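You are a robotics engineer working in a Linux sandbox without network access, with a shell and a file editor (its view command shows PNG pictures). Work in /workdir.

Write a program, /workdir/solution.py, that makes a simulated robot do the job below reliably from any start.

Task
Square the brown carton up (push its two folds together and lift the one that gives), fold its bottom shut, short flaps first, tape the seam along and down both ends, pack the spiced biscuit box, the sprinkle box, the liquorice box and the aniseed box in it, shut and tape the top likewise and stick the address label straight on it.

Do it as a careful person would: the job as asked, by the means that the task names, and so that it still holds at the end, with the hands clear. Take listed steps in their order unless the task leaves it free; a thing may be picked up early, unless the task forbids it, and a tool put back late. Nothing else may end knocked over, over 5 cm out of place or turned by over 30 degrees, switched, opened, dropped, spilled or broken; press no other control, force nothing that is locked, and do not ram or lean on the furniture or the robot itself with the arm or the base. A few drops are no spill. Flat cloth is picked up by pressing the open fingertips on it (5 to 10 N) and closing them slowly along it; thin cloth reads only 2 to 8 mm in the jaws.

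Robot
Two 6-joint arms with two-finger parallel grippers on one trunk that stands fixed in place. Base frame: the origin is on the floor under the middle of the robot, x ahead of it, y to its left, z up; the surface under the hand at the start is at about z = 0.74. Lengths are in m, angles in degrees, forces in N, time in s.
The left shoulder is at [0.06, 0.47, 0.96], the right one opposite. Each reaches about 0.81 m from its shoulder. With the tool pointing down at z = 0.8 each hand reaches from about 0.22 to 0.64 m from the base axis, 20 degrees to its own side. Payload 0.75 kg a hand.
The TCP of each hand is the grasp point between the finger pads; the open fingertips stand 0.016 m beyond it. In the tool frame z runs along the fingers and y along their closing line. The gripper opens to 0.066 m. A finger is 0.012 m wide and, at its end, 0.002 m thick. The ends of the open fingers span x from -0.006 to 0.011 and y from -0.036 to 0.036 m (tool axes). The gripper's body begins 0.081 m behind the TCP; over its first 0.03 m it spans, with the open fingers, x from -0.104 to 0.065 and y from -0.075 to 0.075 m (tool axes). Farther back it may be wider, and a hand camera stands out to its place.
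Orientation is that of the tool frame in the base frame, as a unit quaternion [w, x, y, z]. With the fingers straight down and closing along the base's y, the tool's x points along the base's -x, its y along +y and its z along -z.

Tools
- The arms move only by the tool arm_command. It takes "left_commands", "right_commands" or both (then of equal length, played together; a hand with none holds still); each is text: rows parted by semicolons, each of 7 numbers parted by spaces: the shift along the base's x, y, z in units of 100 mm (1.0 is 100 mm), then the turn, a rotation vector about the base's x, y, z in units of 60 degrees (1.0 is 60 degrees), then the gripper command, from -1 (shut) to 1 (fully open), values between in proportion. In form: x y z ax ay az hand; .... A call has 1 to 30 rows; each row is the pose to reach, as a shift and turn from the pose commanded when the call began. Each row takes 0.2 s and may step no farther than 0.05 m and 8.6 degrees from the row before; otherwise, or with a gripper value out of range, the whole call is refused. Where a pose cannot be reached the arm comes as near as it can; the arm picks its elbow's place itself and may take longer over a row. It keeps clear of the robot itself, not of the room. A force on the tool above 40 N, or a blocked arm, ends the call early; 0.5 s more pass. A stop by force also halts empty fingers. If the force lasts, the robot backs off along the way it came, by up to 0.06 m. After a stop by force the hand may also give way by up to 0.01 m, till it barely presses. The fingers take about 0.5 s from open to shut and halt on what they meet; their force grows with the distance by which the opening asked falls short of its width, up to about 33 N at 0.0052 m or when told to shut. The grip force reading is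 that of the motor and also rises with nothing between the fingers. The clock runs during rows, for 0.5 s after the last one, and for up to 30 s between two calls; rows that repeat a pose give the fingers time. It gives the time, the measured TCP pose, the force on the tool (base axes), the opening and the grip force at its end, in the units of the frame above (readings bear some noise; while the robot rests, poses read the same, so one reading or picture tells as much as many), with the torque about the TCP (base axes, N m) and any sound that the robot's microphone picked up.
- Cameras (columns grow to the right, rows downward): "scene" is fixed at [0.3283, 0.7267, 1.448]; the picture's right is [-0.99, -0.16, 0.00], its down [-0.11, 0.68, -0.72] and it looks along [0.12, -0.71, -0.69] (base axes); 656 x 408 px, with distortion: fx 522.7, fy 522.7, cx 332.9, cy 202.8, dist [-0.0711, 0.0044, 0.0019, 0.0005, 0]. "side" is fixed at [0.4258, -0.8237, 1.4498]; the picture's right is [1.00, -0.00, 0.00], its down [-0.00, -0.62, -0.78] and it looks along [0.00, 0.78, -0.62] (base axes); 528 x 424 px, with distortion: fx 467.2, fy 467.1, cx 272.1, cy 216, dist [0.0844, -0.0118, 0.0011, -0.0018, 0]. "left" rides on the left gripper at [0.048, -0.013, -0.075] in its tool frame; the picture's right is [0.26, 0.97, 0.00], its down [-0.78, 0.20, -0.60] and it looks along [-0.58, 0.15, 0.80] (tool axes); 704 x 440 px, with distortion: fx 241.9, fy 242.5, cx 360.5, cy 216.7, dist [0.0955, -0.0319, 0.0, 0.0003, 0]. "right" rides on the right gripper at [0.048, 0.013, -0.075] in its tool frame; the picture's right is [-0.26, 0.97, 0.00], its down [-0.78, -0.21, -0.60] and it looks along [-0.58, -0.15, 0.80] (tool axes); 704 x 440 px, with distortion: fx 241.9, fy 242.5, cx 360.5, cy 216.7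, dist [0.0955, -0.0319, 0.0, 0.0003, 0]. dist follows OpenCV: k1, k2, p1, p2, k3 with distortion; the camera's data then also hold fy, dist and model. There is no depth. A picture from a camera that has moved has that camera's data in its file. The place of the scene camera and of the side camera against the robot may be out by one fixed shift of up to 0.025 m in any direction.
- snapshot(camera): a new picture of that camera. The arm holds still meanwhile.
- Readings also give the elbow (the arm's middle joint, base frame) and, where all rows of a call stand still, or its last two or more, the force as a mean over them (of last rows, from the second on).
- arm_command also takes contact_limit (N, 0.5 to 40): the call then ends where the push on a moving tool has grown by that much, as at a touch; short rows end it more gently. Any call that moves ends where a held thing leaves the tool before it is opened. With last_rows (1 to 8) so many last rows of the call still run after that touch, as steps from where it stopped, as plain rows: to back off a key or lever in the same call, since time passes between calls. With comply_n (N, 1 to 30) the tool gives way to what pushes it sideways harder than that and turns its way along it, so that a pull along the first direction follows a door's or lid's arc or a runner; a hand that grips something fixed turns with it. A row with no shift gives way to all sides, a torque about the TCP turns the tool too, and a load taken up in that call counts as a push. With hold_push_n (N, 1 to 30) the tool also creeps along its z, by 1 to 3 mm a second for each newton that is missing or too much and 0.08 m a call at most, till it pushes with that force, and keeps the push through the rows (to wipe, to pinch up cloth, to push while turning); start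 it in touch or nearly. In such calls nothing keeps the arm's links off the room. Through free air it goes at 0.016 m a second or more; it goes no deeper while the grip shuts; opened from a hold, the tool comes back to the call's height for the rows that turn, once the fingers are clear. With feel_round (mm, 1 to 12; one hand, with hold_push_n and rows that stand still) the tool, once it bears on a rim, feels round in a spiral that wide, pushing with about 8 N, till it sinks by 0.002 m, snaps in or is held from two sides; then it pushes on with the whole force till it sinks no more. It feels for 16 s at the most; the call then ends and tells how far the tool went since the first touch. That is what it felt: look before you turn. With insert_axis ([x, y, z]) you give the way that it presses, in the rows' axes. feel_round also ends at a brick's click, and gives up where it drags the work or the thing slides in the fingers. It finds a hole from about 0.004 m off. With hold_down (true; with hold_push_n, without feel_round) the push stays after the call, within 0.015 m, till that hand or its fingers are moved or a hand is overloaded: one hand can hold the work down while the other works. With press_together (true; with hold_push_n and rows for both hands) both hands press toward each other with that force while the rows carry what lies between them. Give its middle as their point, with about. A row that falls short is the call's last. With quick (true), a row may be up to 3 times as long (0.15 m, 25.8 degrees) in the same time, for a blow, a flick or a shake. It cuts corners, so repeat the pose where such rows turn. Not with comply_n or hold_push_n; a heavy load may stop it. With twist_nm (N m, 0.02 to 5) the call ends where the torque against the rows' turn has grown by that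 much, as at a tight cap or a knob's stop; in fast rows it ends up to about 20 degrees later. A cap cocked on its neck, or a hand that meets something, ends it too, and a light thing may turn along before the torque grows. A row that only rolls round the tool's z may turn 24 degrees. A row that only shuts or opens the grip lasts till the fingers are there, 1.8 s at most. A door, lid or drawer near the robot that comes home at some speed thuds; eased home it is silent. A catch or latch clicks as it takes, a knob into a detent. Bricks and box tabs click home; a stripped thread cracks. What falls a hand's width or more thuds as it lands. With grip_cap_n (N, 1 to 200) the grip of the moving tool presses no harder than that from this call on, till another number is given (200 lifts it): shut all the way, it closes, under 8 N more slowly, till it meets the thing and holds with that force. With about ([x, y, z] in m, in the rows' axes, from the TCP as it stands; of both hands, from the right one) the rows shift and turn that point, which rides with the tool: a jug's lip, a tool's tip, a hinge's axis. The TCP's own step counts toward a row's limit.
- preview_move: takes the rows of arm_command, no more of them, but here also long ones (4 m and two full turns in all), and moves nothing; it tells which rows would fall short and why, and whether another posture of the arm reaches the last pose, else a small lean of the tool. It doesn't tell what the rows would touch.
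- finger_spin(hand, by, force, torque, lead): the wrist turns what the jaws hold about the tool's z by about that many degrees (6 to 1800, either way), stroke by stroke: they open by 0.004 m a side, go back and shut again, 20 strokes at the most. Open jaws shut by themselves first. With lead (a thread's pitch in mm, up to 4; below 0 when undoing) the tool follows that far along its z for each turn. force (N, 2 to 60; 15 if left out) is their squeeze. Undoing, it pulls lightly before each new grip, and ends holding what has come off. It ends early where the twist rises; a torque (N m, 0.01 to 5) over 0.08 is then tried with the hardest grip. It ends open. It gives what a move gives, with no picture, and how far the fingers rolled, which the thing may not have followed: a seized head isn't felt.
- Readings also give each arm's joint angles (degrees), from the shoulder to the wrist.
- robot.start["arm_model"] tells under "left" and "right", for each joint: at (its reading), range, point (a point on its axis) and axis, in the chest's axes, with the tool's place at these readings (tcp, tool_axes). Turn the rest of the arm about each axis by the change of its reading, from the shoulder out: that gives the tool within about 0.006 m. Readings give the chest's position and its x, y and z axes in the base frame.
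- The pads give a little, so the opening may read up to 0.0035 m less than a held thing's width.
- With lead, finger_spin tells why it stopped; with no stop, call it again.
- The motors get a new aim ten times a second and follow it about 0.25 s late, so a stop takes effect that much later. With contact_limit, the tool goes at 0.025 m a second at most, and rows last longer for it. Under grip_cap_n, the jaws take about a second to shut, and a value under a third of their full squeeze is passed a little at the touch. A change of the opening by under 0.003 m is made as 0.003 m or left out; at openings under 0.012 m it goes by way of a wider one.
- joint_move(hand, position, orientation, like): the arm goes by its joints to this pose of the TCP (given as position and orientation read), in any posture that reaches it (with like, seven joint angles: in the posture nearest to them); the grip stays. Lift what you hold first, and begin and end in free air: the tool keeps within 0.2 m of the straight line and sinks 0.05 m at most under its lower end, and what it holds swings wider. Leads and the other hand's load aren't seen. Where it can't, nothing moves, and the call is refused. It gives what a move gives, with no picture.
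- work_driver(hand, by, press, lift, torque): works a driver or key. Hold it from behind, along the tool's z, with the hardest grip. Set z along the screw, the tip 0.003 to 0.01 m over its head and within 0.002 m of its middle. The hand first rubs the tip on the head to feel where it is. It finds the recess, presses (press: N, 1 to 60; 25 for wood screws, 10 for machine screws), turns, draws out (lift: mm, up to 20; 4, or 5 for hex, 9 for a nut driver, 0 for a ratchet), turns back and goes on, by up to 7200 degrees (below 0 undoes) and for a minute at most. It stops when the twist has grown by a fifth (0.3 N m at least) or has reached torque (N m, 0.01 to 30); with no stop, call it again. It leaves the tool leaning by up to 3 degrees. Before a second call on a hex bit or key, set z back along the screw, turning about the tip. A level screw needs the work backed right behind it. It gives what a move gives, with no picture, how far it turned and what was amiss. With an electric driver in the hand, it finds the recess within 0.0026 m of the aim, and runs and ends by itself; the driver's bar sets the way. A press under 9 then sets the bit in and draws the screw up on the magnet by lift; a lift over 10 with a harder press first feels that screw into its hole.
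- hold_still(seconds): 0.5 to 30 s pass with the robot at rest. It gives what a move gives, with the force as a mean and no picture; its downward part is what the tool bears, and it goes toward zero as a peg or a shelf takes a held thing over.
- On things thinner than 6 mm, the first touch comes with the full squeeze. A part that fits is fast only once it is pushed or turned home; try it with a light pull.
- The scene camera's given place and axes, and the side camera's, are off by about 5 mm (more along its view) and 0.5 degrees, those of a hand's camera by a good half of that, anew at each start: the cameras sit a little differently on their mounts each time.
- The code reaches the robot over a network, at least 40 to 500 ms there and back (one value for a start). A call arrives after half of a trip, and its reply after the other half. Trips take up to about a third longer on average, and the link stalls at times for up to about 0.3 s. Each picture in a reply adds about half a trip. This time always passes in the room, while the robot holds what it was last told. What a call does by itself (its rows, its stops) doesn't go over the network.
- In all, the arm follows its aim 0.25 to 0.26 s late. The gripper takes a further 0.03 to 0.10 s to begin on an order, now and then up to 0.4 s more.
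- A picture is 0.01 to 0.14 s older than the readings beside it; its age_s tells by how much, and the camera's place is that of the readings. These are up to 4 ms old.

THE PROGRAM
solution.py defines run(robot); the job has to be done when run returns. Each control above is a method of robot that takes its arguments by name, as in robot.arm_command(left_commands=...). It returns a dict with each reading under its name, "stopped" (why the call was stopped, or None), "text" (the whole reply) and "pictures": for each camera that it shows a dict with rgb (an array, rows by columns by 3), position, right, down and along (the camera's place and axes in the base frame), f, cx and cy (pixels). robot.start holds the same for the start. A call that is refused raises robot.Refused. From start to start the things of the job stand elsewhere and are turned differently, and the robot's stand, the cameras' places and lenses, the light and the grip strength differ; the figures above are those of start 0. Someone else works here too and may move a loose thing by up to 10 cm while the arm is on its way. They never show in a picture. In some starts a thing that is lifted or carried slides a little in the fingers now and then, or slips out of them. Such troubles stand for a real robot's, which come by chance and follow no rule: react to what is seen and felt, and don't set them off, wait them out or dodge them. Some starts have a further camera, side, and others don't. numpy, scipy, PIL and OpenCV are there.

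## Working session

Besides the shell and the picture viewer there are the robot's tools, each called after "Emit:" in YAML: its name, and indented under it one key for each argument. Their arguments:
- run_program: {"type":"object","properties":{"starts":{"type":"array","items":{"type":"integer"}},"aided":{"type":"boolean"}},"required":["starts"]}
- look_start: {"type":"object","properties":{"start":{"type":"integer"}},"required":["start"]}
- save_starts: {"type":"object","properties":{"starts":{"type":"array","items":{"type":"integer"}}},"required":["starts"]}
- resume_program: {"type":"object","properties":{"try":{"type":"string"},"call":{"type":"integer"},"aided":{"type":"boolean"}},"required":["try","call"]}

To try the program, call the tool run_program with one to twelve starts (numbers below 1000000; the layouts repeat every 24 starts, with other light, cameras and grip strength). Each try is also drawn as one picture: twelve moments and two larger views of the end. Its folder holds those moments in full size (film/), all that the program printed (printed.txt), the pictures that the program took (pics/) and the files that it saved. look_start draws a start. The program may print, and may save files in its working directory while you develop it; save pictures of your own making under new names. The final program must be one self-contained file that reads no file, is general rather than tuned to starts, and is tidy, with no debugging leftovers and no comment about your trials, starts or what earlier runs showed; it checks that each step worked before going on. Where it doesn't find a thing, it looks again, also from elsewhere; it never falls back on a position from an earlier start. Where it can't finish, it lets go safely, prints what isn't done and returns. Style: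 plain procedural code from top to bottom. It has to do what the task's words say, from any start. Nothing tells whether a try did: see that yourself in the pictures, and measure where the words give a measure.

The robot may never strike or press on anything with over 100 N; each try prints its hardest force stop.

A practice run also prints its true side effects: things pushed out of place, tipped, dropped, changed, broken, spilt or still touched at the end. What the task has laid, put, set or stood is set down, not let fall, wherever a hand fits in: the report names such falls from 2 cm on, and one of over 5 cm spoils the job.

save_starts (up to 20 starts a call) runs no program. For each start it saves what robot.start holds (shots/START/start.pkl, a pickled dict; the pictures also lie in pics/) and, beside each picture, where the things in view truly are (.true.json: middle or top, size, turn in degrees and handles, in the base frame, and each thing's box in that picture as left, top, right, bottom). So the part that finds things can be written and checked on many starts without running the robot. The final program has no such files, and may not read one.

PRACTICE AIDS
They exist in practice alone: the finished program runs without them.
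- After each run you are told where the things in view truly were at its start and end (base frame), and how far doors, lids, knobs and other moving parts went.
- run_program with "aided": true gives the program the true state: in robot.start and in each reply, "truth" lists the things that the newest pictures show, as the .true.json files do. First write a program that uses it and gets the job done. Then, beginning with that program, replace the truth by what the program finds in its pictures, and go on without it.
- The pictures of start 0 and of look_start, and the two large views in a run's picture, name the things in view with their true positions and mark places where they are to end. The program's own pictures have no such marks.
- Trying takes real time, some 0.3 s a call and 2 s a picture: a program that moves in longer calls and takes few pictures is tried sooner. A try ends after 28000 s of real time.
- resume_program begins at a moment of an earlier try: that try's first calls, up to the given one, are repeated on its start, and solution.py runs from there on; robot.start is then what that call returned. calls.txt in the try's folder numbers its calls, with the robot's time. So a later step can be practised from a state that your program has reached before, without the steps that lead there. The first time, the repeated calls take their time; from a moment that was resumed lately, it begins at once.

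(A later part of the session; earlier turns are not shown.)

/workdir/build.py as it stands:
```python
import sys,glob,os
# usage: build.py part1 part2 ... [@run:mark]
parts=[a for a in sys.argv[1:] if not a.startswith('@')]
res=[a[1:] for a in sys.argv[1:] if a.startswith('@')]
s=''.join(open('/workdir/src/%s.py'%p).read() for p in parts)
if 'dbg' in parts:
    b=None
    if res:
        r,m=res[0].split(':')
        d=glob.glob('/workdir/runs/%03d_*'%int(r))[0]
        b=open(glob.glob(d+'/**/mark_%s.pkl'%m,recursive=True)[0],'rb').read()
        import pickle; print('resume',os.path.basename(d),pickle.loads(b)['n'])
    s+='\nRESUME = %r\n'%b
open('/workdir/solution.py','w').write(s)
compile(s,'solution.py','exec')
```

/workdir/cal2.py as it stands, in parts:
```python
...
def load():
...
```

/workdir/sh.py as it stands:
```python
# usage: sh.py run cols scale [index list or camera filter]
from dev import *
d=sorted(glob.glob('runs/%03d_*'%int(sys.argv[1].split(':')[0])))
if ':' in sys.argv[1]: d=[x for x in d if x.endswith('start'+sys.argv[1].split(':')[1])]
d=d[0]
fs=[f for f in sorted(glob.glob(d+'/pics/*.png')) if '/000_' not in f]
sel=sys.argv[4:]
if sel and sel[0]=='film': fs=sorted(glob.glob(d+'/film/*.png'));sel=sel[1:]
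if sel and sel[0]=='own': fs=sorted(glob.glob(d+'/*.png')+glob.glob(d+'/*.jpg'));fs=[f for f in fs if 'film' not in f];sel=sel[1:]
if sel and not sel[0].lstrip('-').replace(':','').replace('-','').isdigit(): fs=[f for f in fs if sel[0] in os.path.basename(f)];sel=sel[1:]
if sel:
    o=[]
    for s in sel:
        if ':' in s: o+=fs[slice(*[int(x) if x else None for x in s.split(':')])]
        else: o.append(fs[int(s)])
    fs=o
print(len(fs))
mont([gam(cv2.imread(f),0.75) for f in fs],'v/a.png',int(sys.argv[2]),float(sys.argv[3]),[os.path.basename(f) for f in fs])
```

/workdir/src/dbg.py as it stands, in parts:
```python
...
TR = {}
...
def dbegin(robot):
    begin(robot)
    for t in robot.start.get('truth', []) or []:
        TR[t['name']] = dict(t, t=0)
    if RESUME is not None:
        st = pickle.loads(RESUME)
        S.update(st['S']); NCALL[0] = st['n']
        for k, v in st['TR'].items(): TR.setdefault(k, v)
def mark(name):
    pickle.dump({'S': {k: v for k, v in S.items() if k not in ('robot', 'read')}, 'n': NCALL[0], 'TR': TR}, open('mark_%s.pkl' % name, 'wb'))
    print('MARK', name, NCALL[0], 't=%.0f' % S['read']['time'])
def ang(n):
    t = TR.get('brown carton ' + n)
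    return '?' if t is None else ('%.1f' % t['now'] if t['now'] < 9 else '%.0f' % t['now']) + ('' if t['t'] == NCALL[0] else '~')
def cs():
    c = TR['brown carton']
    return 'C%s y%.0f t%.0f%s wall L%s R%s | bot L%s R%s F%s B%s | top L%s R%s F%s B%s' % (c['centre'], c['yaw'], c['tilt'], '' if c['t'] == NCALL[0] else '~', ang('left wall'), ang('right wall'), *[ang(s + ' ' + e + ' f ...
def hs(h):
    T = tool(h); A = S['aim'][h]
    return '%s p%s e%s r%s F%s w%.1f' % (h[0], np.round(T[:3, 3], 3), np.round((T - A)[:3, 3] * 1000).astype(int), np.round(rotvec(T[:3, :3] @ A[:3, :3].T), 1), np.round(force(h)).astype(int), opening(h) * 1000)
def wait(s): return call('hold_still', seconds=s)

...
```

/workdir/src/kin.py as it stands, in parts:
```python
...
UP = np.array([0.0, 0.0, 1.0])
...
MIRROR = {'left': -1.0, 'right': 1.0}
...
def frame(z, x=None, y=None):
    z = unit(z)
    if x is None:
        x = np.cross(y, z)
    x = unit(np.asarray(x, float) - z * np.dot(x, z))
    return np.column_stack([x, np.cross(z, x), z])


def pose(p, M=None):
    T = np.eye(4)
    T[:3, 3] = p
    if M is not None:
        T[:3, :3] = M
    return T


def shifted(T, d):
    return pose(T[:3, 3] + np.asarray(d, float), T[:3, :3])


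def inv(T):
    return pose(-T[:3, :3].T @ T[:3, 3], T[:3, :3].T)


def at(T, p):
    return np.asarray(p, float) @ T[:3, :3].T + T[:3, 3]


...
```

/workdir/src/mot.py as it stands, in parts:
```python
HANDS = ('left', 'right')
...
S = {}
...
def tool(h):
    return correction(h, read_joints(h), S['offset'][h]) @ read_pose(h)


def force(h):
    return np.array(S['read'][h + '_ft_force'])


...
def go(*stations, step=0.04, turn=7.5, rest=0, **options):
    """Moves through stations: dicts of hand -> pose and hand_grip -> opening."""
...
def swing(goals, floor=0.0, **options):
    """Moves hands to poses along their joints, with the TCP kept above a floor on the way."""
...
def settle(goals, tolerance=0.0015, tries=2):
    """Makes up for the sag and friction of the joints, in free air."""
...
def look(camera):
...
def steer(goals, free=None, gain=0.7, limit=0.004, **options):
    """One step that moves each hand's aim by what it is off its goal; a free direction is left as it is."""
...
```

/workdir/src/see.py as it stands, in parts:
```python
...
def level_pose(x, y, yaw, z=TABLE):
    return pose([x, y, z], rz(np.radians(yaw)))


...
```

```bash
cd /workdir && cat > src/e1.py <<'E'

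TIP=np.array([-0.003,0,0.016])
def pusher(h,C,y,z,lean):
    a=np.radians(lean)
    M=frame([0,MIRROR[h]*np.sin(a),-np.cos(a)],x=[0,-MIRROR[h],0])
    return C@pose(np.array([0,y,z])-M@TIP,M)
def arc(C,th,squeeze=0):
    t=np.radians(th);s=np.interp(th,[25,85],[0,0.03]);lean=np.interp(th,[20,60,90,115],[15,35,55,68])
    zl=max(0.0035+s*np.sin(t),0.011*np.sin(np.radians(lean)))
    return {'left':pusher('left',C,0.12-s*np.cos(t)+0.0035*np.sin(t)-squeeze,zl,lean),
            'right':pusher('right',C,-0.12-0.17*np.cos(t)-0.0035*np.sin(t)+squeeze,0.17*np.sin(t)-np.interp(th,[5,60],[0.002,0.012]),15)}
def run(robot):
    dbegin(robot)
    C=S['C'];Y=C[:3,1];sg={'left':-1,'right':1}
    def show(n): print(n,*['%s %s F%s'%(h[0],(at(inv(C),at(tool(h),TIP))*1000).round().astype(int),force(h).round().astype(int)) for h in HANDS],'w',ang('left wall'),ang('right wall'),TR['brown carton']['tilt'],TR['brown carton']['centre'])
    swing({'left':pusher('left',C,0.132,0.1,15),'right':pusher('right',C,-0.302,0.1,15)},floor=0.85)
    g={'left':pusher('left',C,0.13,0.007,15),'right':pusher('right',C,-0.3,0.009,15)}
    go(dict(g,left_grip=0.05,right_grip=0.05),step=0.015);settle(g,0.001,3)
    lift=0;f=0
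    for k in range(24):
        if f>4: lift=min(0.012,lift+0.003)
        s=steer({'left':pusher('left',C,0.12,0.0028,15),'right':pusher('right',C,-0.29,0.005+lift,15)},free=Y,limit=0.002)
        if force('left')[2]>10: s['left'][2,3]=max(s['left'][2,3],S['aim']['left'][2,3])
        drift=(at(inv(C),at(tool('left'),TIP))[1]+at(inv(C),at(tool('right'),TIP))[1]+0.17)/2
        ok=go({h:shifted(T,Y*(sg[h]*0.0025-np.clip(drift,-0.002,0.002))) for h,T in s.items()},rest=1)
        f=min(force('left')@Y,-force('right')@Y)
        if f>15: break
    show(k)
    mark('buckled')
    for th,sq in ((10,0.012),(16,0.01),(24,0.007),(34,0.004),(45,0.003)):
        go(arc(C,th,sq),step=0.006);show(th)
    def release(th):
        go(*[arc(C,t) for t in (th-10,th-20,th-30,th-40)],step=0.006,rest=2);show('rel');wait(5);show('rel+5')
    go(*[arc(C,t,0.002) for t in (55,65,75,85,90)],step=0.008,rest=2);show(90)
    mark('ninety');look('scene');look('side')
    release(90)
    go(*[arc(C,t,0.002) for t in (60,70,80,90,100,105)],step=0.008,rest=2);show(105);wait(5)
    release(105)
    go(*[arc(C,t,0.002) for t in (70,80,90,100,110,115)],step=0.008,rest=2);show(115);look('scene');look('side')
    release(115)
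E
python3 build.py kin cam mot see dbg start e1 @19:cal
```

```text
resume 019_start18 27
```

Emit:
resume_program:
  try: "019_start18"
  call: 27
  aided: true

```text
start 18: the program ran to its end; ended at 140 s after 42 calls; force stops 0; side effects: parcel left is still touched; parcel right is still touched; picture: runs/030_start18/film.png
truly, at the start (base frame, m): brown carton middle [0.45, 0.035, 0.742], turned -90.0 degrees; spiced biscuit box middle [0.371, 0.256, 0.76], turned 163.0 degrees; brown carton inside top [0.405, 0.035, 0.828], turned -90.0 degrees; sprinkle box middle [0.468, 0.392, 0.76], turned 17.0 degrees; liquorice box middle [0.609, 0.355, 0.755], turned 0.0 degrees; aniseed box middle [0.637, 0.107, 0.756], turned -41.0 degrees; address label middle [0.665, -0.32, 0.815], turned -90.0 degrees; brown carton front bottom flap middle [0.356, 0.035, 0.742], turned to 0.0 degrees (shut 90.0, open 0.0); brown carton back bottom flap middle [0.356, -0.135, 0.752], turned to 0.0 degrees (shut 90.0, open 0.0); brown carton left bottom flap middle [0.36, 0.07, 0.749], turned to 0.0 degrees (shut 90.0, open 0.0); brown carton right bottom flap middle [0.36, -0.17, 0.745], turned to -0.0 degrees (shut 90.0, open 0.0); brown carton back wall middle [0.45, -0.135, 0.752], turned to 178.0 degrees (shut 90.0, open 0.0); brown carton left wall middle [0.45, 0.07, 0.749], turned to 2.0 degrees (shut 90.0, open 0.0); brown carton right wall middle [0.45, -0.17, 0.745], turned to 2.0 degrees (shut 90.0, open 0.0); brown carton left top flap middle [0.54, 0.07, 0.749], turned to 0.0 degrees (shut 90.0, open 0.0); brown carton front top flap middle [0.544, 0.035, 0.742], turned to 0.0 degrees (shut 90.0, open 0.0)
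truly, at the end (base frame, m): brown carton middle [0.453, 0.033, 0.751], turned -88.0 degrees; spiced biscuit box middle [0.364, 0.262, 0.76], turned 159.0 degrees; brown carton inside top [0.409, 0.025, 0.837], turned -88.0 degrees; sprinkle box middle [0.468, 0.392, 0.76], turned 17.0 degrees; liquorice box middle [0.609, 0.355, 0.755], turned 0.0 degrees; aniseed box middle [0.639, 0.107, 0.756], turned -42.0 degrees; address label middle [0.665, -0.32, 0.815], turned -90.0 degrees; brown carton left wall middle [0.45, 0.134, 0.845], turned to 80.5 degrees (shut 90.0, open 0.0); brown carton right wall middle [0.457, -0.109, 0.826], turned to 80.5 degrees (shut 90.0, open 0.0); brown carton right bottom flap middle [0.367, -0.111, 0.826], turned to -0.0 degrees (shut 90.0, open 0.0); brown carton left top flap middle [0.54, 0.136, 0.845], turned to 0.0 degrees (shut 90.0, open 0.0); brown carton left bottom flap middle [0.36, 0.132, 0.845], turned to 0.0 degrees (shut 90.0, open 0.0); brown carton right top flap middle [0.547, -0.106, 0.826], turned to -0.0 degrees (shut 90.0, open 0.0); brown carton back wall middle [0.454, -0.008, 0.92], turned to 99.5 degrees (shut 90.0, open 0.0); brown carton back bottom flap middle [0.36, -0.01, 0.92], turned to 0.0 degrees (shut 90.0, open 0.0); brown carton front top flap middle [0.547, 0.036, 0.751], turned to 0.3 degrees (shut 90.0, open 0.0)
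truly, parts that move: brown carton front bottom flap turns from 90 (shut) to 0 (open) degrees: 0 at the start, 0 to 0.1 on the way, 0.1 at the end; brown carton back bottom flap turns from 90 (shut) to 0 (open) degrees: 0 at the start, 0 to 0 on the way, 0 at the end; brown carton left bottom flap turns from 90 (shut) to 0 (open) degrees: 0 at the start, 0 to 0 on the way, 0 at the end; brown carton right bottom flap turns from 90 (shut) to 0 (open) degrees: -0 at the start, -0 to -0 on the way, -0 at the end; brown carton back wall turns from 90 (shut) to 0 (open) degrees: 178 at the start, 53.6 to 178 on the way, 99.5 at the end; brown carton left wall turns from 90 (shut) to 0 (open) degrees: 2 at the start, 2 to 126.4 on the way, 80.5 at the end; brown carton right wall turns from 90 (shut) to 0 (open) degrees: 2 at the start, 2 to 126.4 on the way, 80.5 at the end; brown carton left top flap turns from 90 (shut) to 0 (open) degrees: 0 at the start, 0 to 0 on the way, 0 at the end
17 l [  4 119   4] F[-2 19 16] r [   2 -289   17] F[  0 -16  -2] w 6.8 6.8 0 [0.452, 0.036, 0.742]
MARK buckled 50 t=73
10 l [  6 119   5] F[-4  6  1] r [   2 -290   20] F[-1 -4 -3] w 6.5 6.6 0 [0.453, 0.035, 0.743]
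16 l [  6 119   5] F[4 2 0] r [   1 -288   37] F[ 0 -6 -4] w 6.5 6.5 3 [0.454, 0.035, 0.748]
24 l [  6 120   5] F[6 0 0] r [   3 -285   57] F[ 0 -7 -3] w 6.5 6.5 6 [0.454, 0.036, 0.754]
34 l [  6 122   6] F[5 0 1] r [   6 -280   82] F[ 0 -8 -3] w 6.5 6.5 9 [0.455, 0.039, 0.761]
45 l [  9 129   7] F[4 7 2] r [  10 -267  105] F[  0 -11  -1] w 6.8 6.8 12 [0.458, 0.048, 0.769]
90 l [  3 122  39] F[-2  1 12] r [   3 -126  162] F[-6 -7  2] w 96 96 9 [0.453, 0.038, 0.76]
MARK ninety 56 t=88
rel l [  2 120   9] F[-3  4  0] r [   1 -234  119] F[ 6  2 -1] w 50 50 1 [0.451, 0.035, 0.744]
rel+5 l [  3 120  10] F[-2  4 -1] r [   0 -235  119] F[5 1 0] w 50 50 1 [0.451, 0.034, 0.744]
105 l [ 11 128  57] F[-4  3 27] r [  1 -82 155] F[-7 -7 -1] w 113 113 13 [0.459, 0.046, 0.768]
rel l [ -1 118  16] F[-2  2 -4] r [   0 -196  140] F[ 6  4 -1] w 69 69 2 [0.45, 0.032, 0.747]
rel+5 l [  0 117  18] F[ 0  2 -4] r [   0 -197  140] F[ 5  3 -2] w 69 69 3 [0.45, 0.031, 0.748]
115 l [ 19 129  65] F[-4  1 33] r [  3 -52 145] F[ -8 -10   0] w 126 126 15 [0.468, 0.047, 0.774]
rel l [ -1 120  22] F[ 0  1 -3] r [   0 -167  148] F[6 5 0] w 80 80 4 [0.452, 0.034, 0.75]
rel+5 l [  1 119  24] F[ 0  1 -3] r [   0 -168  148] F[5 4 0] w 80 80 4 [0.453, 0.033, 0.751]
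```

```bash
cd /workdir && python3 sh.py 30 2 1.0
```

```text
4
```

View /workdir/v/a.png

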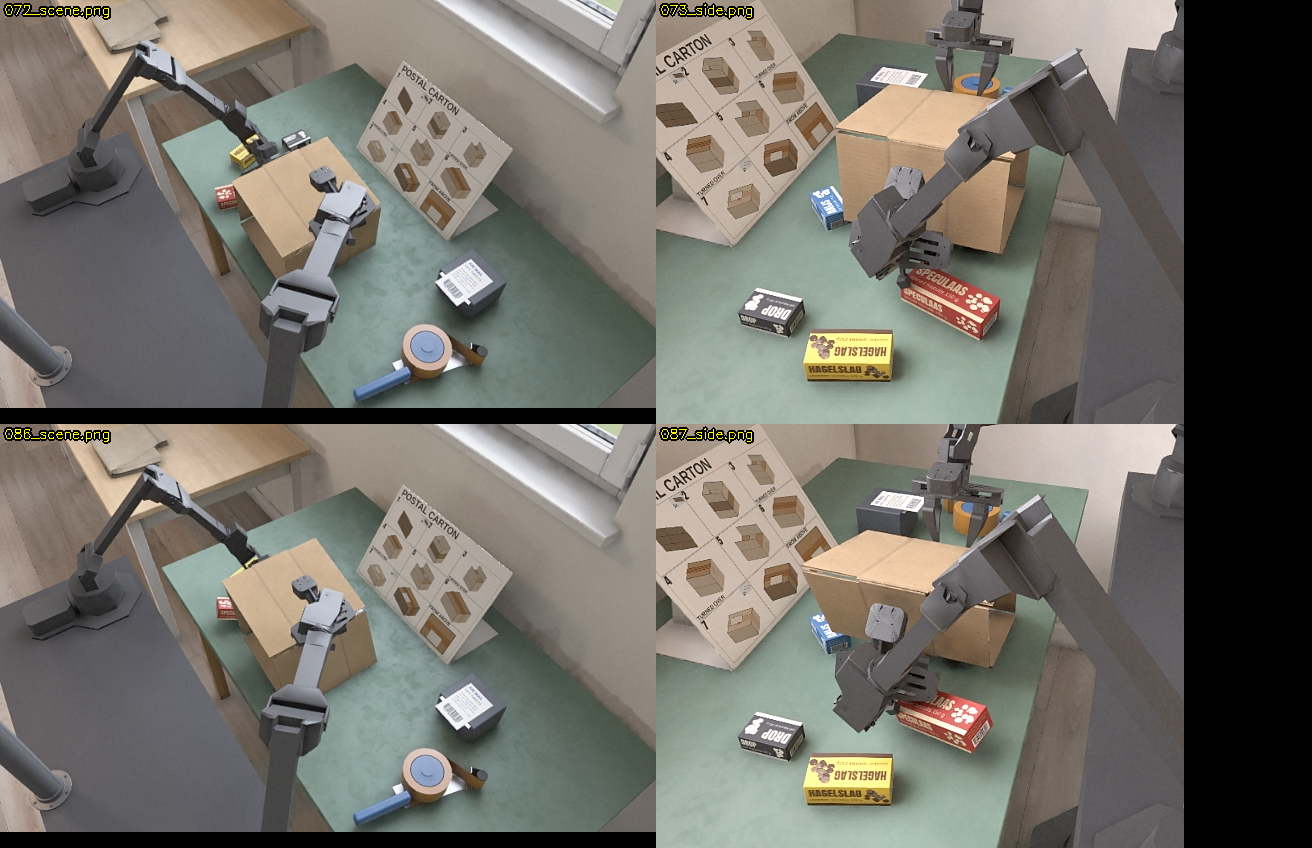

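```bash
cd /workdir && python3 - <<'E'
s=open('src/e1.py').read()
i=s.index("    swing({'left':pusher")
s=s[:i]+'''    def release(th):
        go({'left':arc(C,30)['left']},step=0.01);show('leftdown')
        for t in range(th-15,10,-20):
            go({'right':arc(C,t+10)['right']},{'right':arc(C,t)['right']},step=0.01,rest=2);show('rel%d'%t)
        wait(10);show('rel+10')
    release(90)
    go(*[arc(C,t,0.002) for t in (20,30,40,50,60,70,80,90,100,110,115)],step=0.008,rest=2);show(115);wait(20);show(115)
    release(115)
'''
open('src/e3.py','w').write(s)
E
python3 build.py kin cam mot see dbg start e3 @30:ninety
```

```text
resume 030_start18 56
```

Emit:
resume_program:
  try: "030_start18"
  call: 56
  aided: true

```text
start 18: the program ran to its end; ended at 165 s after 16 calls; force stops 0; side effects: none; picture: runs/031_start18/film.png
truly, at the start (base frame, m): brown carton middle [0.45, 0.035, 0.742], turned -90.0 degrees; spiced biscuit box middle [0.371, 0.256, 0.76], turned 163.0 degrees; brown carton inside top [0.405, 0.035, 0.828], turned -90.0 degrees; sprinkle box middle [0.468, 0.392, 0.76], turned 17.0 degrees; liquorice box middle [0.609, 0.355, 0.755], turned 0.0 degrees; aniseed box middle [0.637, 0.107, 0.756], turned -41.0 degrees; address label middle [0.665, -0.32, 0.815], turned -90.0 degrees; brown carton front bottom flap middle [0.356, 0.035, 0.742], turned to 0.0 degrees (shut 90.0, open 0.0); brown carton back bottom flap middle [0.356, -0.135, 0.752], turned to 0.0 degrees (shut 90.0, open 0.0); brown carton left bottom flap middle [0.36, 0.07, 0.749], turned to 0.0 degrees (shut 90.0, open 0.0); brown carton right bottom flap middle [0.36, -0.17, 0.745], turned to -0.0 degrees (shut 90.0, open 0.0);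 brown carton back wall middle [0.45, -0.135, 0.752], turned to 178.0 degrees (shut 90.0, open 0.0); brown carton left wall middle [0.45, 0.07, 0.749], turned to 2.0 degrees (shut 90.0, open 0.0); brown carton right wall middle [0.45, -0.17, 0.745], turned to 2.0 degrees (shut 90.0, open 0.0); brown carton left top flap middle [0.54, 0.07, 0.749], turned to 0.0 degrees (shut 90.0, open 0.0); brown carton front top flap middle [0.544, 0.035, 0.742], turned to 0.0 degrees (shut 90.0, open 0.0)
truly, at the end (base frame, m): brown carton middle [0.514, -0.034, 0.755], turned -90.0 degrees; spiced biscuit box middle [0.384, 0.286, 0.76], turned 172.0 degrees; brown carton inside top [0.466, -0.041, 0.839], turned -90.0 degrees; sprinkle box middle [0.468, 0.392, 0.76], turned 17.0 degrees; liquorice box middle [0.609, 0.355, 0.755], turned 0.0 degrees; aniseed box middle [0.652, 0.106, 0.756], turned -46.0 degrees; address label middle [0.665, -0.32, 0.815], turned -90.0 degrees; blue tape gun middle [0.459, -0.393, 0.769], turned -10.0 degrees; brown carton right wall middle [0.509, -0.187, 0.824], turned to 73.2 degrees (shut 90.0, open 0.0); brown carton right bottom flap middle [0.42, -0.186, 0.82], turned to 0.2 degrees (shut 90.0, open 0.0); brown carton right top flap middle [0.599, -0.188, 0.827], turned to -0.0 degrees (shut 90.0, open 0.0); brown carton left wall middle [0.511, 0.055, 0.847], turned to 73.2 degrees (shut 90.0, open 0.0); brown carton left bottom flap middle [0.421, 0.056, 0.844], turned to 0.0 degrees (shut 90.0, open 0.0); label feeder middle [0.691, -0.32, 0.777], turned -90.0 degrees; brown carton left top flap middle [0.601, 0.054, 0.851], turned to 0.0 degrees (shut 90.0, open 0.0); brown carton back wall middle [0.506, -0.098, 0.916], turned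 to 106.9 degrees (shut 90.0, open 0.0)
truly, parts that move: brown carton front bottom flap turns from 90 (shut) to 0 (open) degrees: 0 at the start, 0 to 1 on the way, 1 at the end; brown carton back bottom flap turns from 90 (shut) to 0 (open) degrees: 0 at the start, 0 to 0 on the way, 0 at the end; brown carton left bottom flap turns from 90 (shut) to 0 (open) degrees: 0 at the start, 0 to 0 on the way, 0 at the end; brown carton right bottom flap turns from 90 (shut) to 0 (open) degrees: -0 at the start, -0 to 0.8 on the way, 0.2 at the end; brown carton back wall turns from 90 (shut) to 0 (open) degrees: 178 at the start, 47.5 to 178 on the way, 106.9 at the end; brown carton left wall turns from 90 (shut) to 0 (open) degrees: 2 at the start, 2 to 132.5 on the way, 73.2 at the end; brown carton right wall turns from 90 (shut) to 0 (open) degrees: 2 at the start, 2 to 132.5 on the way, 73.2 at the end; brown carton left top flap turns from 90 (shut) to 0 (open) degrees: 0 at the start, 0 to 0 on the way, 0 at the end
leftdown l [ 26 149  11] F[-6 20 13] r [  27 -160  159] F[ -2 -18   4] w 79 79 0 [0.473, 0.033, 0.742]
rel75 l [ 13 133   6] F[-1  7  4] r [   7 -179  149] F[7 0 1] w 68 68 0 [0.459, 0.043, 0.742]
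rel55 l [ 10 128   6] F[-1  5  5] r [   0 -222  125] F[ 6  3 -1] w 52 52 0 [0.455, 0.041, 0.742]
rel35 l [  7 124   6] F[-2  3  3] r [   0 -261   91] F[2 0 3] w 33 33 0 [0.454, 0.038, 0.742]
rel15 l [  6 123   6] F[-1  2  3] r [   0 -285   41] F[0 0 2] w 30 30 0 [0.454, 0.038, 0.742]
rel+10 l [  6 122   6] F[0 2 4] r [  -2 -286   39] F[0 0 2] w 30 30 0 [0.454, 0.037, 0.742]
115 l [ 23 133  66] F[-4  5 33] r [  1 -51 144] F[-9 -9  0] w 125 125 15 [0.474, 0.051, 0.775]
115 l [ 25 134  65] F[ 0  4 32] r [  1 -50 144] F[-2 -4  0] w 126 126 15 [0.475, 0.052, 0.773]
  STOP 66 stopped in row 7 (left hand): the arm was blocked (hand on something outside); the commanded pose is now the measured one
leftdown l [ 41 173  16] F[ 2  0 -1] r [ 41 -96 142] F[6 4 3] w 132 132 8 [0.513, -0.035, 0.758]
rel100 l [ 42 173  17] F[ 2 -1  0] r [  35 -136  153] F[8 6 0] w 112 112 7 [0.514, -0.034, 0.755]
rel80 l [ 42 173  16] F[ 3 -1  0] r [  36 -195  153] F[7 5 0] w 91 91 7 [0.514, -0.034, 0.755]
rel60 l [ 42 174  16] F[ 2 -1 -1] r [  36 -250  133] F[ 6  4 -1] w 77 77 6 [0.514, -0.034, 0.755]
rel40 l [ 41 174  16] F[ 1 -1  0] r [  36 -293  103] F[3 2 1] w 73 73 6 [0.514, -0.034, 0.755]
rel20 l [ 41 174  16] F[ 1 -1 -1] r [  36 -323   57] F[1 1 2] w 73 73 6 [0.514, -0.034, 0.755]
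rel+10 l [ 40 174  15] F[1 0 0] r [  36 -324   55] F[2 1 2] w 73 73 6 [0.514, -0.034, 0.755]
```

```bash
cd /workdir && cat > src/sq.py <<'E'

TIP=np.array([-0.003,0,0.016])
def pusher(h,C,y,z,lean):
    a=np.radians(lean)
    M=frame([0,MIRROR[h]*np.sin(a),-np.cos(a)],x=[0,-MIRROR[h],0])
    return C@pose(np.array([0,y,z])-M@TIP,M)
def arc(C,th,squeeze=0,down=0,slide=0):
    t=np.radians(th);lean=np.interp(th,[25,60,100],[15,32,53]);lr=np.interp(th,[55,100,115,145],[15,-22,-22,0])
    zl=0.0005+0.011*np.sin(np.radians(lean))
    face=np.radians(22-lr);past=np.interp(th,[5,60,110,140],[0.006,0.012,0.012,0.01])
    y=-0.12-0.17*np.cos(t)-0.003*np.sin(t)-past*np.sin(face);z=0.006+0.17*np.sin(t)-past*np.cos(face)
    return {'left':pusher('left',C,0.12+0.0035*np.sin(t)-squeeze+slide,zl,lean),'right':pusher('right',C,y+squeeze+slide,z-down,lr)}
def show(n):
    C=S['C'];print(n,*['%s %s F%s'%(h[0],(at(inv(C),at(tool(h),TIP))*1000).round().astype(int),force(h).round().astype(int)) for h in HANDS],'w',ang('left wall'),TR['brown carton']['tilt'],TR['brown carton']['centre'],TR['brown carton']['yaw'])
E
cat > src/e3.py <<'E'
def run(robot):
    dbegin(robot)
    C=S['C']
    for th,sq in ((10,0.018),(16,0.016),(24,0.011),(34,0.006),(45,0.004)):
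        go(arc(C,th,sq),step=0.006);show(th)
    go(arc(C,50,0.004,0,-0.11),step=0.01);show('slid')
    C=S['C']=C@pose([0,-0.11,0])
    for th in (65,80,92,100):
        go(arc(C,th-6,0.003),arc(C,th,0.003),step=0.008);show(th)
    mark('hundred');look('scene');look('side')
    go({'right':arc(C,102,0.003,0.005)['right']},step=0.004,rest=2);show('press')
    go({'left':shifted(S['aim']['left'],[0,0.03,0.005])},step=0.005);show('out')
    go({'left':shifted(S['aim']['left'],[0,0.08,0.15])},{'left':shifted(S['aim']['left'],[0,0.15,0.25])});show('out')
    for th in (115,130,140,147):
        go({'right':arc(C,th-6,0.0,0.003)['right']},{'right':arc(C,th,0.0,0.003)['right']},step=0.008,rest=2);show(th)
    look('scene');look('side')
    for th in (130,110,95,80):
        go({'right':arc(C,th+8,0.0,0.0)['right']},{'right':arc(C,th,0.0,0.0)['right']},step=0.008,rest=2);show(th)
    go({'right':shifted(S['aim']['right'],[0,-0.03,0.06])});show('free');wait(20);show('20s')
    mark('square')
E
python3 build.py kin cam mot see dbg start sq e3 @30:buckled
```

```text
resume 030_start18 50
```

Emit:
resume_program:
  try: "030_start18"
  call: 50
  aided: true

```text
start 18: the program ran to its end; ended at 144 s after 27 calls; force stops 0; side effects: none; picture: runs/032_start18/film.png
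truly, at the start (base frame, m): brown carton middle [0.45, 0.035, 0.742], turned -90.0 degrees; spiced biscuit box middle [0.371, 0.256, 0.76], turned 163.0 degrees; brown carton inside top [0.405, 0.035, 0.828], turned -90.0 degrees; sprinkle box middle [0.468, 0.392, 0.76], turned 17.0 degrees; liquorice box middle [0.609, 0.355, 0.755], turned 0.0 degrees; aniseed box middle [0.637, 0.107, 0.756], turned -41.0 degrees; address label middle [0.665, -0.32, 0.815], turned -90.0 degrees; brown carton front bottom flap middle [0.356, 0.035, 0.742], turned to 0.0 degrees (shut 90.0, open 0.0); brown carton back bottom flap middle [0.356, -0.135, 0.752], turned to 0.0 degrees (shut 90.0, open 0.0); brown carton left bottom flap middle [0.36, 0.07, 0.749], turned to 0.0 degrees (shut 90.0, open 0.0); brown carton right bottom flap middle [0.36, -0.17, 0.745], turned to -0.0 degrees (shut 90.0, open 0.0); brown carton back wall middle [0.45, -0.135, 0.752], turned to 178.0 degrees (shut 90.0, open 0.0); brown carton left wall middle [0.45, 0.07, 0.749], turned to 2.0 degrees (shut 90.0, open 0.0); brown carton right wall middle [0.45, -0.17, 0.745], turned to 2.0 degrees (shut 90.0, open 0.0); brown carton left top flap middle [0.54, 0.07, 0.749], turned to 0.0 degrees (shut 90.0, open 0.0); brown carton front top flap middle [0.544, 0.035, 0.742], turned to 0.0 degrees (shut 90.0, open 0.0)
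truly, at the end (base frame, m): brown carton middle [0.451, 0.04, 0.742], turned -90.0 degrees; spiced biscuit box middle [0.371, 0.256, 0.76], turned 163.0 degrees; brown carton inside top [0.407, 0.04, 0.828], turned -90.0 degrees; sprinkle box middle [0.468, 0.392, 0.76], turned 17.0 degrees; liquorice box middle [0.609, 0.355, 0.755], turned 0.0 degrees; aniseed box middle [0.65, 0.103, 0.756], turned -38.0 degrees; address label middle [0.665, -0.32, 0.815], turned -90.0 degrees; brown carton right wall middle [0.45, -0.124, 0.817], turned to 60.3 degrees (shut 90.0, open 0.0); brown carton left wall middle [0.452, 0.119, 0.818], turned to 60.3 degrees (shut 90.0, open 0.0); brown carton right top flap middle [0.54, -0.125, 0.816], turned to -0.0 degrees (shut 90.0, open 0.0); brown carton right bottom flap middle [0.36, -0.123, 0.816], turned to -0.0 degrees (shut 90.0, open 0.0); brown carton back wall middle [0.451, -0.045, 0.893], turned to 119.7 degrees (shut 90.0, open 0.0); brown carton left bottom flap middle [0.362, 0.12, 0.818], turned to 0.0 degrees (shut 90.0, open 0.0); brown carton left top flap middle [0.542, 0.118, 0.818], turned to 0.0 degrees (shut 90.0, open 0.0); blue tape gun middle [0.459, -0.393, 0.769], turned -10.0 degrees; brown carton back top flap middle [0.544, -0.045, 0.893], turned to 0.0 degrees (shut 90.0, open 0.0)
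truly, parts that move: brown carton front bottom flap turns from 90 (shut) to 0 (open) degrees: 0 at the start, 0 to 0.1 on the way, 0.1 at the end; brown carton back bottom flap turns from 90 (shut) to 0 (open) degrees: 0 at the start, 0 to 0 on the way, 0 at the end; brown carton left bottom flap turns from 90 (shut) to 0 (open) degrees: 0 at the start, 0 to 0 on the way, 0 at the end; brown carton right bottom flap turns from 90 (shut) to 0 (open) degrees: -0 at the start, -0 to -0 on the way, -0 at the end; brown carton back wall turns from 90 (shut) to 0 (open) degrees: 178 at the start, 60.1 to 178 on the way, 119.7 at the end; brown carton left wall turns from 90 (shut) to 0 (open) degrees: 2 at the start, 2 to 119.9 on the way, 60.3 at the end; brown carton right wall turns from 90 (shut) to 0 (open) degrees: 2 at the start, 2 to 119.9 on the way, 60.3 at the end; brown carton left top flap turns from 90 (shut) to 0 (open) degrees: 0 at the start, 0 to 0 on the way, 0 at the end
10 l [  7 119   5] F[-11  13   9] r [   4 -290   21] F[-1 -8 -3] w 7.2 0 [0.455, 0.035, 0.743] -91.0
16 l [  8 119   5] F[0 5 7] r [   3 -289   39] F[ 0 -9 -4] w 7.2 3 [0.455, 0.034, 0.748] -91.0
24 l [  7 119   5] F[4 4 3] r [   5 -286   60] F[-1 -7 -3] w 7.2 6 [0.455, 0.035, 0.754] -90.0
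34 l [  7 122   6] F[5 0 2] r [   5 -279   85] F[ 0 -8 -3] w 7.2 9 [0.455, 0.039, 0.762] -90.0
45 l [  8 128   7] F[1 3 4] r [  11 -268  111] F[  0 -12  -1] w 7.4 13 [0.457, 0.046, 0.77] -90.0
slid l [23 37  7] F[-6 17  8] r [   6 -355  124] F[ 5 -5  0] w 6.1 15 [0.462, -0.045, 0.774] -91.0
65 l [ 11 130   9] F[ 3  1 -2] r [   3 -203  147] F[-5 -5  0] w 59 1 [0.453, -0.066, 0.744] -91.0
80 l [  7 126  10] F[0 1 2] r [   2 -162  163] F[-5 -6  0] w 77 1 [0.45, -0.07, 0.744] -90.0
92 l [  8 125  11] F[1 3 3] r [   1 -127  169] F[-7 -7  2] w 90 2 [0.45, -0.07, 0.745] -90.0
100 l [  7 125  12] F[2 0 1] r [   2 -105  169] F[-6 -7  3] w 98 2 [0.45, -0.071, 0.745] -90.0
MARK hundred 60 t=94
press l [  7 125  11] F[ 2 -1  3] r [  1 -95 166] F[-2 -3  7] w 101 2 [0.45, -0.071, 0.746] -90.0
out l [ -2 147  11] F[ 4 -4 -3] r [  1 -94 166] F[-1 -3  6] w 100 0 [0.45, -0.071, 0.742] -90.0
out l [ -2 301 258] F[-1  0 -3] r [  1 -94 166] F[-2 -3  6] w 100 0 [0.45, -0.071, 0.742] -90.0
115 l [ -2 301 259] F[-1 -1 -3] r [  1 -59 152] F[-6 -7  2] w 113 0 [0.45, -0.07, 0.742] -90.0
130 l [ -1 301 260] F[ 0  0 -2] r [ -1 -18 125] F[4 4 2] w 120 0 [0.45, -0.039, 0.742] -90.0
140 l [ -1 301 260] F[ 0  0 -3] r [  1   3 104] F[3 2 1] w 115 0 [0.451, 0.004, 0.742] -91.0
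147 l [ -1 301 261] F[ 0 -1 -3] r [ 1 16 89] F[1 1 3] w 109 0 [0.451, 0.035, 0.742] -90.0
130 l [ -1 301 262] F[ 1  0 -2] r [  1 -21 127] F[-6 -7  0] w 95 0 [0.451, 0.039, 0.742] -90.0
110 l [ -1 301 262] F[ 0 -1 -1] r [ -2 -76 150] F[8 8 0] w 71 0 [0.451, 0.04, 0.742] -90.0
95 l [ -1 302 262] F[ 0  0 -1] r [  -2 -117  162] F[ 7  6 -1] w 60 0 [0.451, 0.04, 0.742] -90.0
80 l [ -1 302 263] F[ 1  0 -1] r [  -1 -158  159] F[6 4 0] w 60 0 [0.451, 0.04, 0.742] -90.0
free l [ -1 302 263] F[ 1  0 -2] r [  -3 -188  218] F[ 0  0 -2] w 60 0 [0.451, 0.04, 0.742] -90.0
20s l [  0 302 265] F[ 0 -1  0] r [  -1 -188  223] F[ 1  1 -1] w 60 0 [0.451, 0.04, 0.742] -90.0
MARK square 77 t=143
```

```bash
cd /workdir && sed -i 's/\[55,100,115,145\],\[15,-22,-22,0\]/[55,100,132,150],[15,-22,-24,-5]/' src/sq.py && cat > src/e3.py <<'E'
def run(robot):
    dbegin(robot)
    C=S['C']
    go({'right':arc(C,102,0.003,0.005)['right']},step=0.004,rest=2);show('press')
    go({'left':shifted(S['aim']['left'],[0,0.03,0.005])},step=0.005)
    go({'left':shifted(S['aim']['left'],[0,0.08,0.15])},{'left':shifted(S['aim']['left'],[0,0.15,0.25])});show('out')
    for th in (115,130,140,149):
        go({'right':arc(C,th-6,-0.002,0.003)['right']},{'right':arc(C,th,-0.002,0.003)['right']},step=0.008,rest=2);show(th)
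    for th in (130,110,95,80):
        go({'right':arc(C,th+8,0.0,0.0)['right']},{'right':arc(C,th,0.0,0.0)['right']},step=0.008,rest=2)
    go({'right':shifted(S['aim']['right'],[0,-0.03,0.06])});show('free');wait(20);show('20s')
    mark('square')
    c=TR['brown carton'];C=S['C']=level_pose(*c['centre'][:2],c['yaw']+90)
    M=frame(-UP,x=[0,-1,0])
    ML=frame([0,-0.5,-1],x=[0,1,0])
    swing({'left':C@pose([0.01,0.1,0.24],ML),'right':C@pose([-0.11,-0.08,0.25],M)},floor=0.97)
    go({'left':C@pose([0.01,0.1,0.185],ML),'left_grip':0.03,'right_grip':0},step=0.01)
    def tip(a,r=0.06):
        t=np.radians(a);return {'right':C@pose([-0.0505-r*np.cos(t)-0.004*np.sin(t),-0.08,0.172-r*np.sin(t)+0.016],frame([np.sin(t*0.2),0,-np.cos(t*0.2)],x=[0,-1,0]))}
    for top in (30,60,90):
        go(*[tip(a) for a in range(-10,top+1,10)],step=0.01,rest=2);print(top,cs(),hs('right'))
        go(*[tip(a) for a in range(top,-11,-10)],step=0.01,rest=2);print('rel',ang('back bottom flap'))
    look('scene');look('side')
E
python3 build.py kin cam mot see dbg start sq e3 @32:hundred
```

```text
resume 032_start18 60
```

Emit:
resume_program:
  try: "032_start18"
  call: 60
  aided: true

```text
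start 18: the program ran to its end; ended at 178 s after 23 calls; force stops 4, the hardest at 40 N; side effects: none; picture: runs/033_start18/film.png
truly, at the start (base frame, m): brown carton middle [0.45, 0.035, 0.742], turned -90.0 degrees; spiced biscuit box middle [0.371, 0.256, 0.76], turned 163.0 degrees; brown carton inside top [0.405, 0.035, 0.828], turned -90.0 degrees; sprinkle box middle [0.468, 0.392, 0.76], turned 17.0 degrees; liquorice box middle [0.609, 0.355, 0.755], turned 0.0 degrees; aniseed box middle [0.637, 0.107, 0.756], turned -41.0 degrees; address label middle [0.665, -0.32, 0.815], turned -90.0 degrees; brown carton front bottom flap middle [0.356, 0.035, 0.742], turned to 0.0 degrees (shut 90.0, open 0.0); brown carton back bottom flap middle [0.356, -0.135, 0.752], turned to 0.0 degrees (shut 90.0, open 0.0); brown carton left bottom flap middle [0.36, 0.07, 0.749], turned to 0.0 degrees (shut 90.0, open 0.0); brown carton right bottom flap middle [0.36, -0.17, 0.745], turned to -0.0 degrees (shut 90.0, open 0.0); brown carton back wall middle [0.45, -0.135, 0.752], turned to 178.0 degrees (shut 90.0, open 0.0); brown carton left wall middle [0.45, 0.07, 0.749], turned to 2.0 degrees (shut 90.0, open 0.0); brown carton right wall middle [0.45, -0.17, 0.745], turned to 2.0 degrees (shut 90.0, open 0.0); brown carton left top flap middle [0.54, 0.07, 0.749], turned to 0.0 degrees (shut 90.0, open 0.0); brown carton front top flap middle [0.544, 0.035, 0.742], turned to 0.0 degrees (shut 90.0, open 0.0)
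truly, at the end (base frame, m): brown carton middle [0.51, 0.033, 0.742], turned -87.0 degrees; spiced biscuit box middle [0.371, 0.256, 0.76], turned 163.0 degrees; brown carton inside top [0.465, 0.031, 0.828], turned -87.0 degrees; sprinkle box middle [0.468, 0.392, 0.76], turned 17.0 degrees; liquorice box middle [0.609, 0.355, 0.755], turned 0.0 degrees; aniseed box middle [0.673, 0.121, 0.756], turned -73.0 degrees; address label middle [0.665, -0.32, 0.815], turned -90.0 degrees; brown carton back bottom flap middle [0.421, -0.079, 0.873], turned to 6.0 degrees (shut 90.0, open 0.0); brown carton right bottom flap middle [0.428, -0.147, 0.807], turned to -1.8 degrees (shut 90.0, open 0.0); brown carton back wall middle [0.515, -0.074, 0.877], turned to 129.3 degrees (shut 90.0, open 0.0); brown carton left bottom flap middle [0.416, 0.097, 0.811], turned to 0.0 degrees (shut 90.0, open 0.0); brown carton left wall middle [0.506, 0.101, 0.811], turned to 50.7 degrees (shut 90.0, open 0.0); brown carton right wall middle [0.518, -0.142, 0.808], turned to 50.7 degrees (shut 90.0, open 0.0); brown carton left top flap middle [0.596, 0.105, 0.811], turned to 0.0 degrees (shut 90.0, open 0.0); brown carton front bottom flap middle [0.416, 0.029, 0.743], turned to 1.2 degrees (shut 90.0, open 0.0); brown carton back top flap middle [0.608, -0.07, 0.877], turned to 0.0 degrees (shut 90.0, open 0.0)
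truly, parts that move: brown carton front bottom flap turns from 90 (shut) to 0 (open) degrees: 0 at the start, 0 to 2.3 on the way, 1.2 at the end; brown carton back bottom flap turns from 90 (shut) to 0 (open) degrees: 0 at the start, 0 to 18 on the way, 6 at the end; brown carton left bottom flap turns from 90 (shut) to 0 (open) degrees: 0 at the start, 0 to 0 on the way, 0 at the end; brown carton right bottom flap turns from 90 (shut) to 0 (open) degrees: -0 at the start, -3.7 to -0 on the way, -1.8 at the end; brown carton back wall turns from 90 (shut) to 0 (open) degrees: 178 at the start, 47.7 to 178 on the way, 129.3 at the end; brown carton left wall turns from 90 (shut) to 0 (open) degrees: 2 at the start, 2 to 132.3 on the way, 50.7 at the end; brown carton right wall turns from 90 (shut) to 0 (open) degrees: 2 at the start, 2 to 132.3 on the way, 50.7 at the end; brown carton left top flap turns from 90 (shut) to 0 (open) degrees: 0 at the start, 0 to 0 on the way, 0 at the end
d 0.0 degrees)
130 l [ -2 301 260] F[ 0  0 -4] r [ -5 -37 128] F[-2  0  4] w 127 0 [0.449, -0.081, 0.742] -89.0
  TEXT 66 right hand out of reach, approached as far as the arm can: row 1 (row 1: joint 2 at its end (1 is at the shoulder); short by 0.005 m and 0.0 degrees)
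140 l [ -2 301 260] F[-1  0 -3] r [ -7 -40 115] F[0 0 0] w 132 0 [0.453, -0.088, 0.742] -89.0
  STOP 67 stopped in row 11 (right hand): the arm was blocked (hand on something outside); the commanded pose is now the measured one
149 l [ -1 301 261] F[ 1 -1  2] r [ 10  23 181] F[7 8 5] w 126 0 [0.453, -0.035, 0.742] -86.0
  STOP 68 stopped in row 7 (right hand): the force on the tool passed its limit at 40 N (the readings are from after the stop); the commanded pose is now the measured one
  TEXT 68 right hand out of reach, approached as far as the arm can: row 6 (row 6: the arm is stretched; short by 0.006 m and 2.0 degrees)
  STOP 69 stopped in row 1 (right hand): the force on the tool passed its limit at 40 N (the readings are from after the stop); the commanded pose is now the measured one
  STOP 70 stopped in row 1 (right hand): the force on the tool passed its limit at 40 N (the readings are from after the stop); the commanded pose is now the measured one
  STOP 71 stopped in row 1 (right hand): the arm was blocked; the commanded pose is now the measured one
  STOP 72 stopped in row 1 (right hand): the arm was blocked; the commanded pose is now the measured one
free l [ -1 301 261] F[ 0 -1  0] r [  24 -113  183] F[ -7 -10   1] w 80 0 [0.452, -0.034, 0.742] -86.0
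20s l [ -1 301 261] F[0 0 0] r [  27 -108  187] F[ 1  0 -1] w 80 0 [0.452, -0.034, 0.742] -86.0
MARK square 73 t=146
  STOP 74 stopped in row 4 (right hand): the arm was blocked; the commanded pose is now the measured one
  STOP 75 stopped in row 2 (right hand): the force on the tool passed its limit at 40 N (the readings are from after the stop); the commanded pose is now the measured one
30 C[0.453, -0.033, 0.742] y-86 t0 wall L81 R81 | bot L0.0 R-0.0 F0.1 B12 | top L0.0 R-0.0~ F0.2~ B0.0 r p[ 0.355 -0.118  0.919] e[ 1  3 21] r[ 0.4 -2.2 -1.1] F[1 2 6] w0.0
rel 1.6
60 C[0.483, -0.004, 0.744] y-86 t2 wall L71 R71 | bot L0.0 R-3.7 F2.3 B18 | top L0.0~ R-0.0 F0.2~ B0.0 r p[ 0.377 -0.118  0.903] e[ 3  2 27] r[ 1.  -3.1 -0.8] F[-2 -1 11] w0.0
rel 6.0
90 C[0.51, 0.033, 0.742] y-87 t0 wall L52 R52 | bot L0.0 R-2.1 F1.2 B6.6 | top L0.0~ R-0.0 F0.2~ B0.0 r p[ 0.403 -0.115  0.888] e[ 0  2 20] r[ 0.8 -2.4 -0.9] F[-3 -4  1] w0.0
rel 6.0
```

```bash
cd /workdir && head -12 runs/033_start18/printed.txt | cut -c1-200; python3 -c "
import pickle
d=pickle.load(open('shots/18/start.pkl','rb'))
for j in d['arm_model']['right']['joints'] if isinstance(d['arm_model']['right'],dict) and 'joints' in d['arm_model']['right'] else d['arm_model']['right'].items(): print(j)
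" | cut -c1-200; python3 sh.py 33 4 0.6 film
```

```text
press l [  7 125  11] F[2 1 3] r [  1 -95 166] F[-5 -6  6] w 101 2 [0.45, -0.071, 0.746] -90.0
out l [ -2 301 258] F[-1 -1 -3] r [  1 -94 166] F[-4 -5  5] w 100 0 [0.45, -0.071, 0.742] -90.0
115 l [ -2 301 259] F[-1  0 -4] r [  1 -63 154] F[-4 -5  4] w 111 0 [0.45, -0.07, 0.742] -90.0
  TEXT 65 right hand out of reach, approached as far as the arm can: row 5 (row 5: joint 2 at its end (1 is at the shoulder); short by 0.006 m and 0.0 degrees)
130 l [ -2 301 260] F[ 0  0 -4] r [ -5 -37 128] F[-2  0  4] w 127 0 [0.449, -0.081, 0.742] -89.0
  TEXT 66 right hand out of reach, approached as far as the arm can: row 1 (row 1: joint 2 at its end (1 is at the shoulder); short by 0.005 m and 0.0 degrees)
140 l [ -2 301 260] F[-1  0 -3] r [ -7 -40 115] F[0 0 0] w 132 0 [0.453, -0.088, 0.742] -89.0
  STOP 67 stopped in row 11 (right hand): the arm was blocked (hand on something outside); the commanded pose is now the measured one
149 l [ -1 301 261] F[ 1 -1  2] r [ 10  23 181] F[7 8 5] w 126 0 [0.453, -0.035, 0.742] -86.0
  STOP 68 stopped in row 7 (right hand): the force on the tool passed its limit at 40 N (the readings are from after the stop); the commanded pose is now the measured one
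  TEXT 68 right hand out of reach, approached as far as the arm can: row 6 (row 6: the arm is stretched; short by 0.006 m and 2.0 degrees)
  STOP 69 stopped in row 1 (right hand): the force on the tool passed its limit at 40 N (the readings are from after the stop); the commanded pose is now the measured one
('at', [62.42, 28.42, 0.0, 54.24, 0.14, 98.65, 61.94])
('range', [[-175.0, 175.0], [-104.0, 70.0], [0.0, 0.0], [2.0, 178.0], [-175.0, 175.0], [-105.0, 126.0], [-175.0, 175.0]])
('point', [[0.06, -0.47, -0.0481], [0.06, -0.47, 0.0], [0.06, -0.47, 0.0], [0.1504, -0.297, 0.2355], [0.2422, -0.1212, 0.2611], [0.2881, -0.0333, 0.2739], [0.2868, -0.0353, 0.1692]])
('axis', [[0.0, 0.0, 1.0], [-0.8863, 0.463, 0.0], [0.0, 0.0, 0.0], [-0.8863, 0.463, 0.0], [0.4592, 0.8791, 0.1279], [-0.8865, 0.4627, 0.0024], [-0.0127, -0.019, -0.9997]])
('slides', [False, False, False, False, False, False, False])
('tcp', [0.2857, -0.0371, 0.0742])
('tool_axes', [[-0.9999, -0.0077, 0.012], [-0.0079, 0.9998, -0.0189], [-0.0119, -0.019, -0.9997]])
12
```

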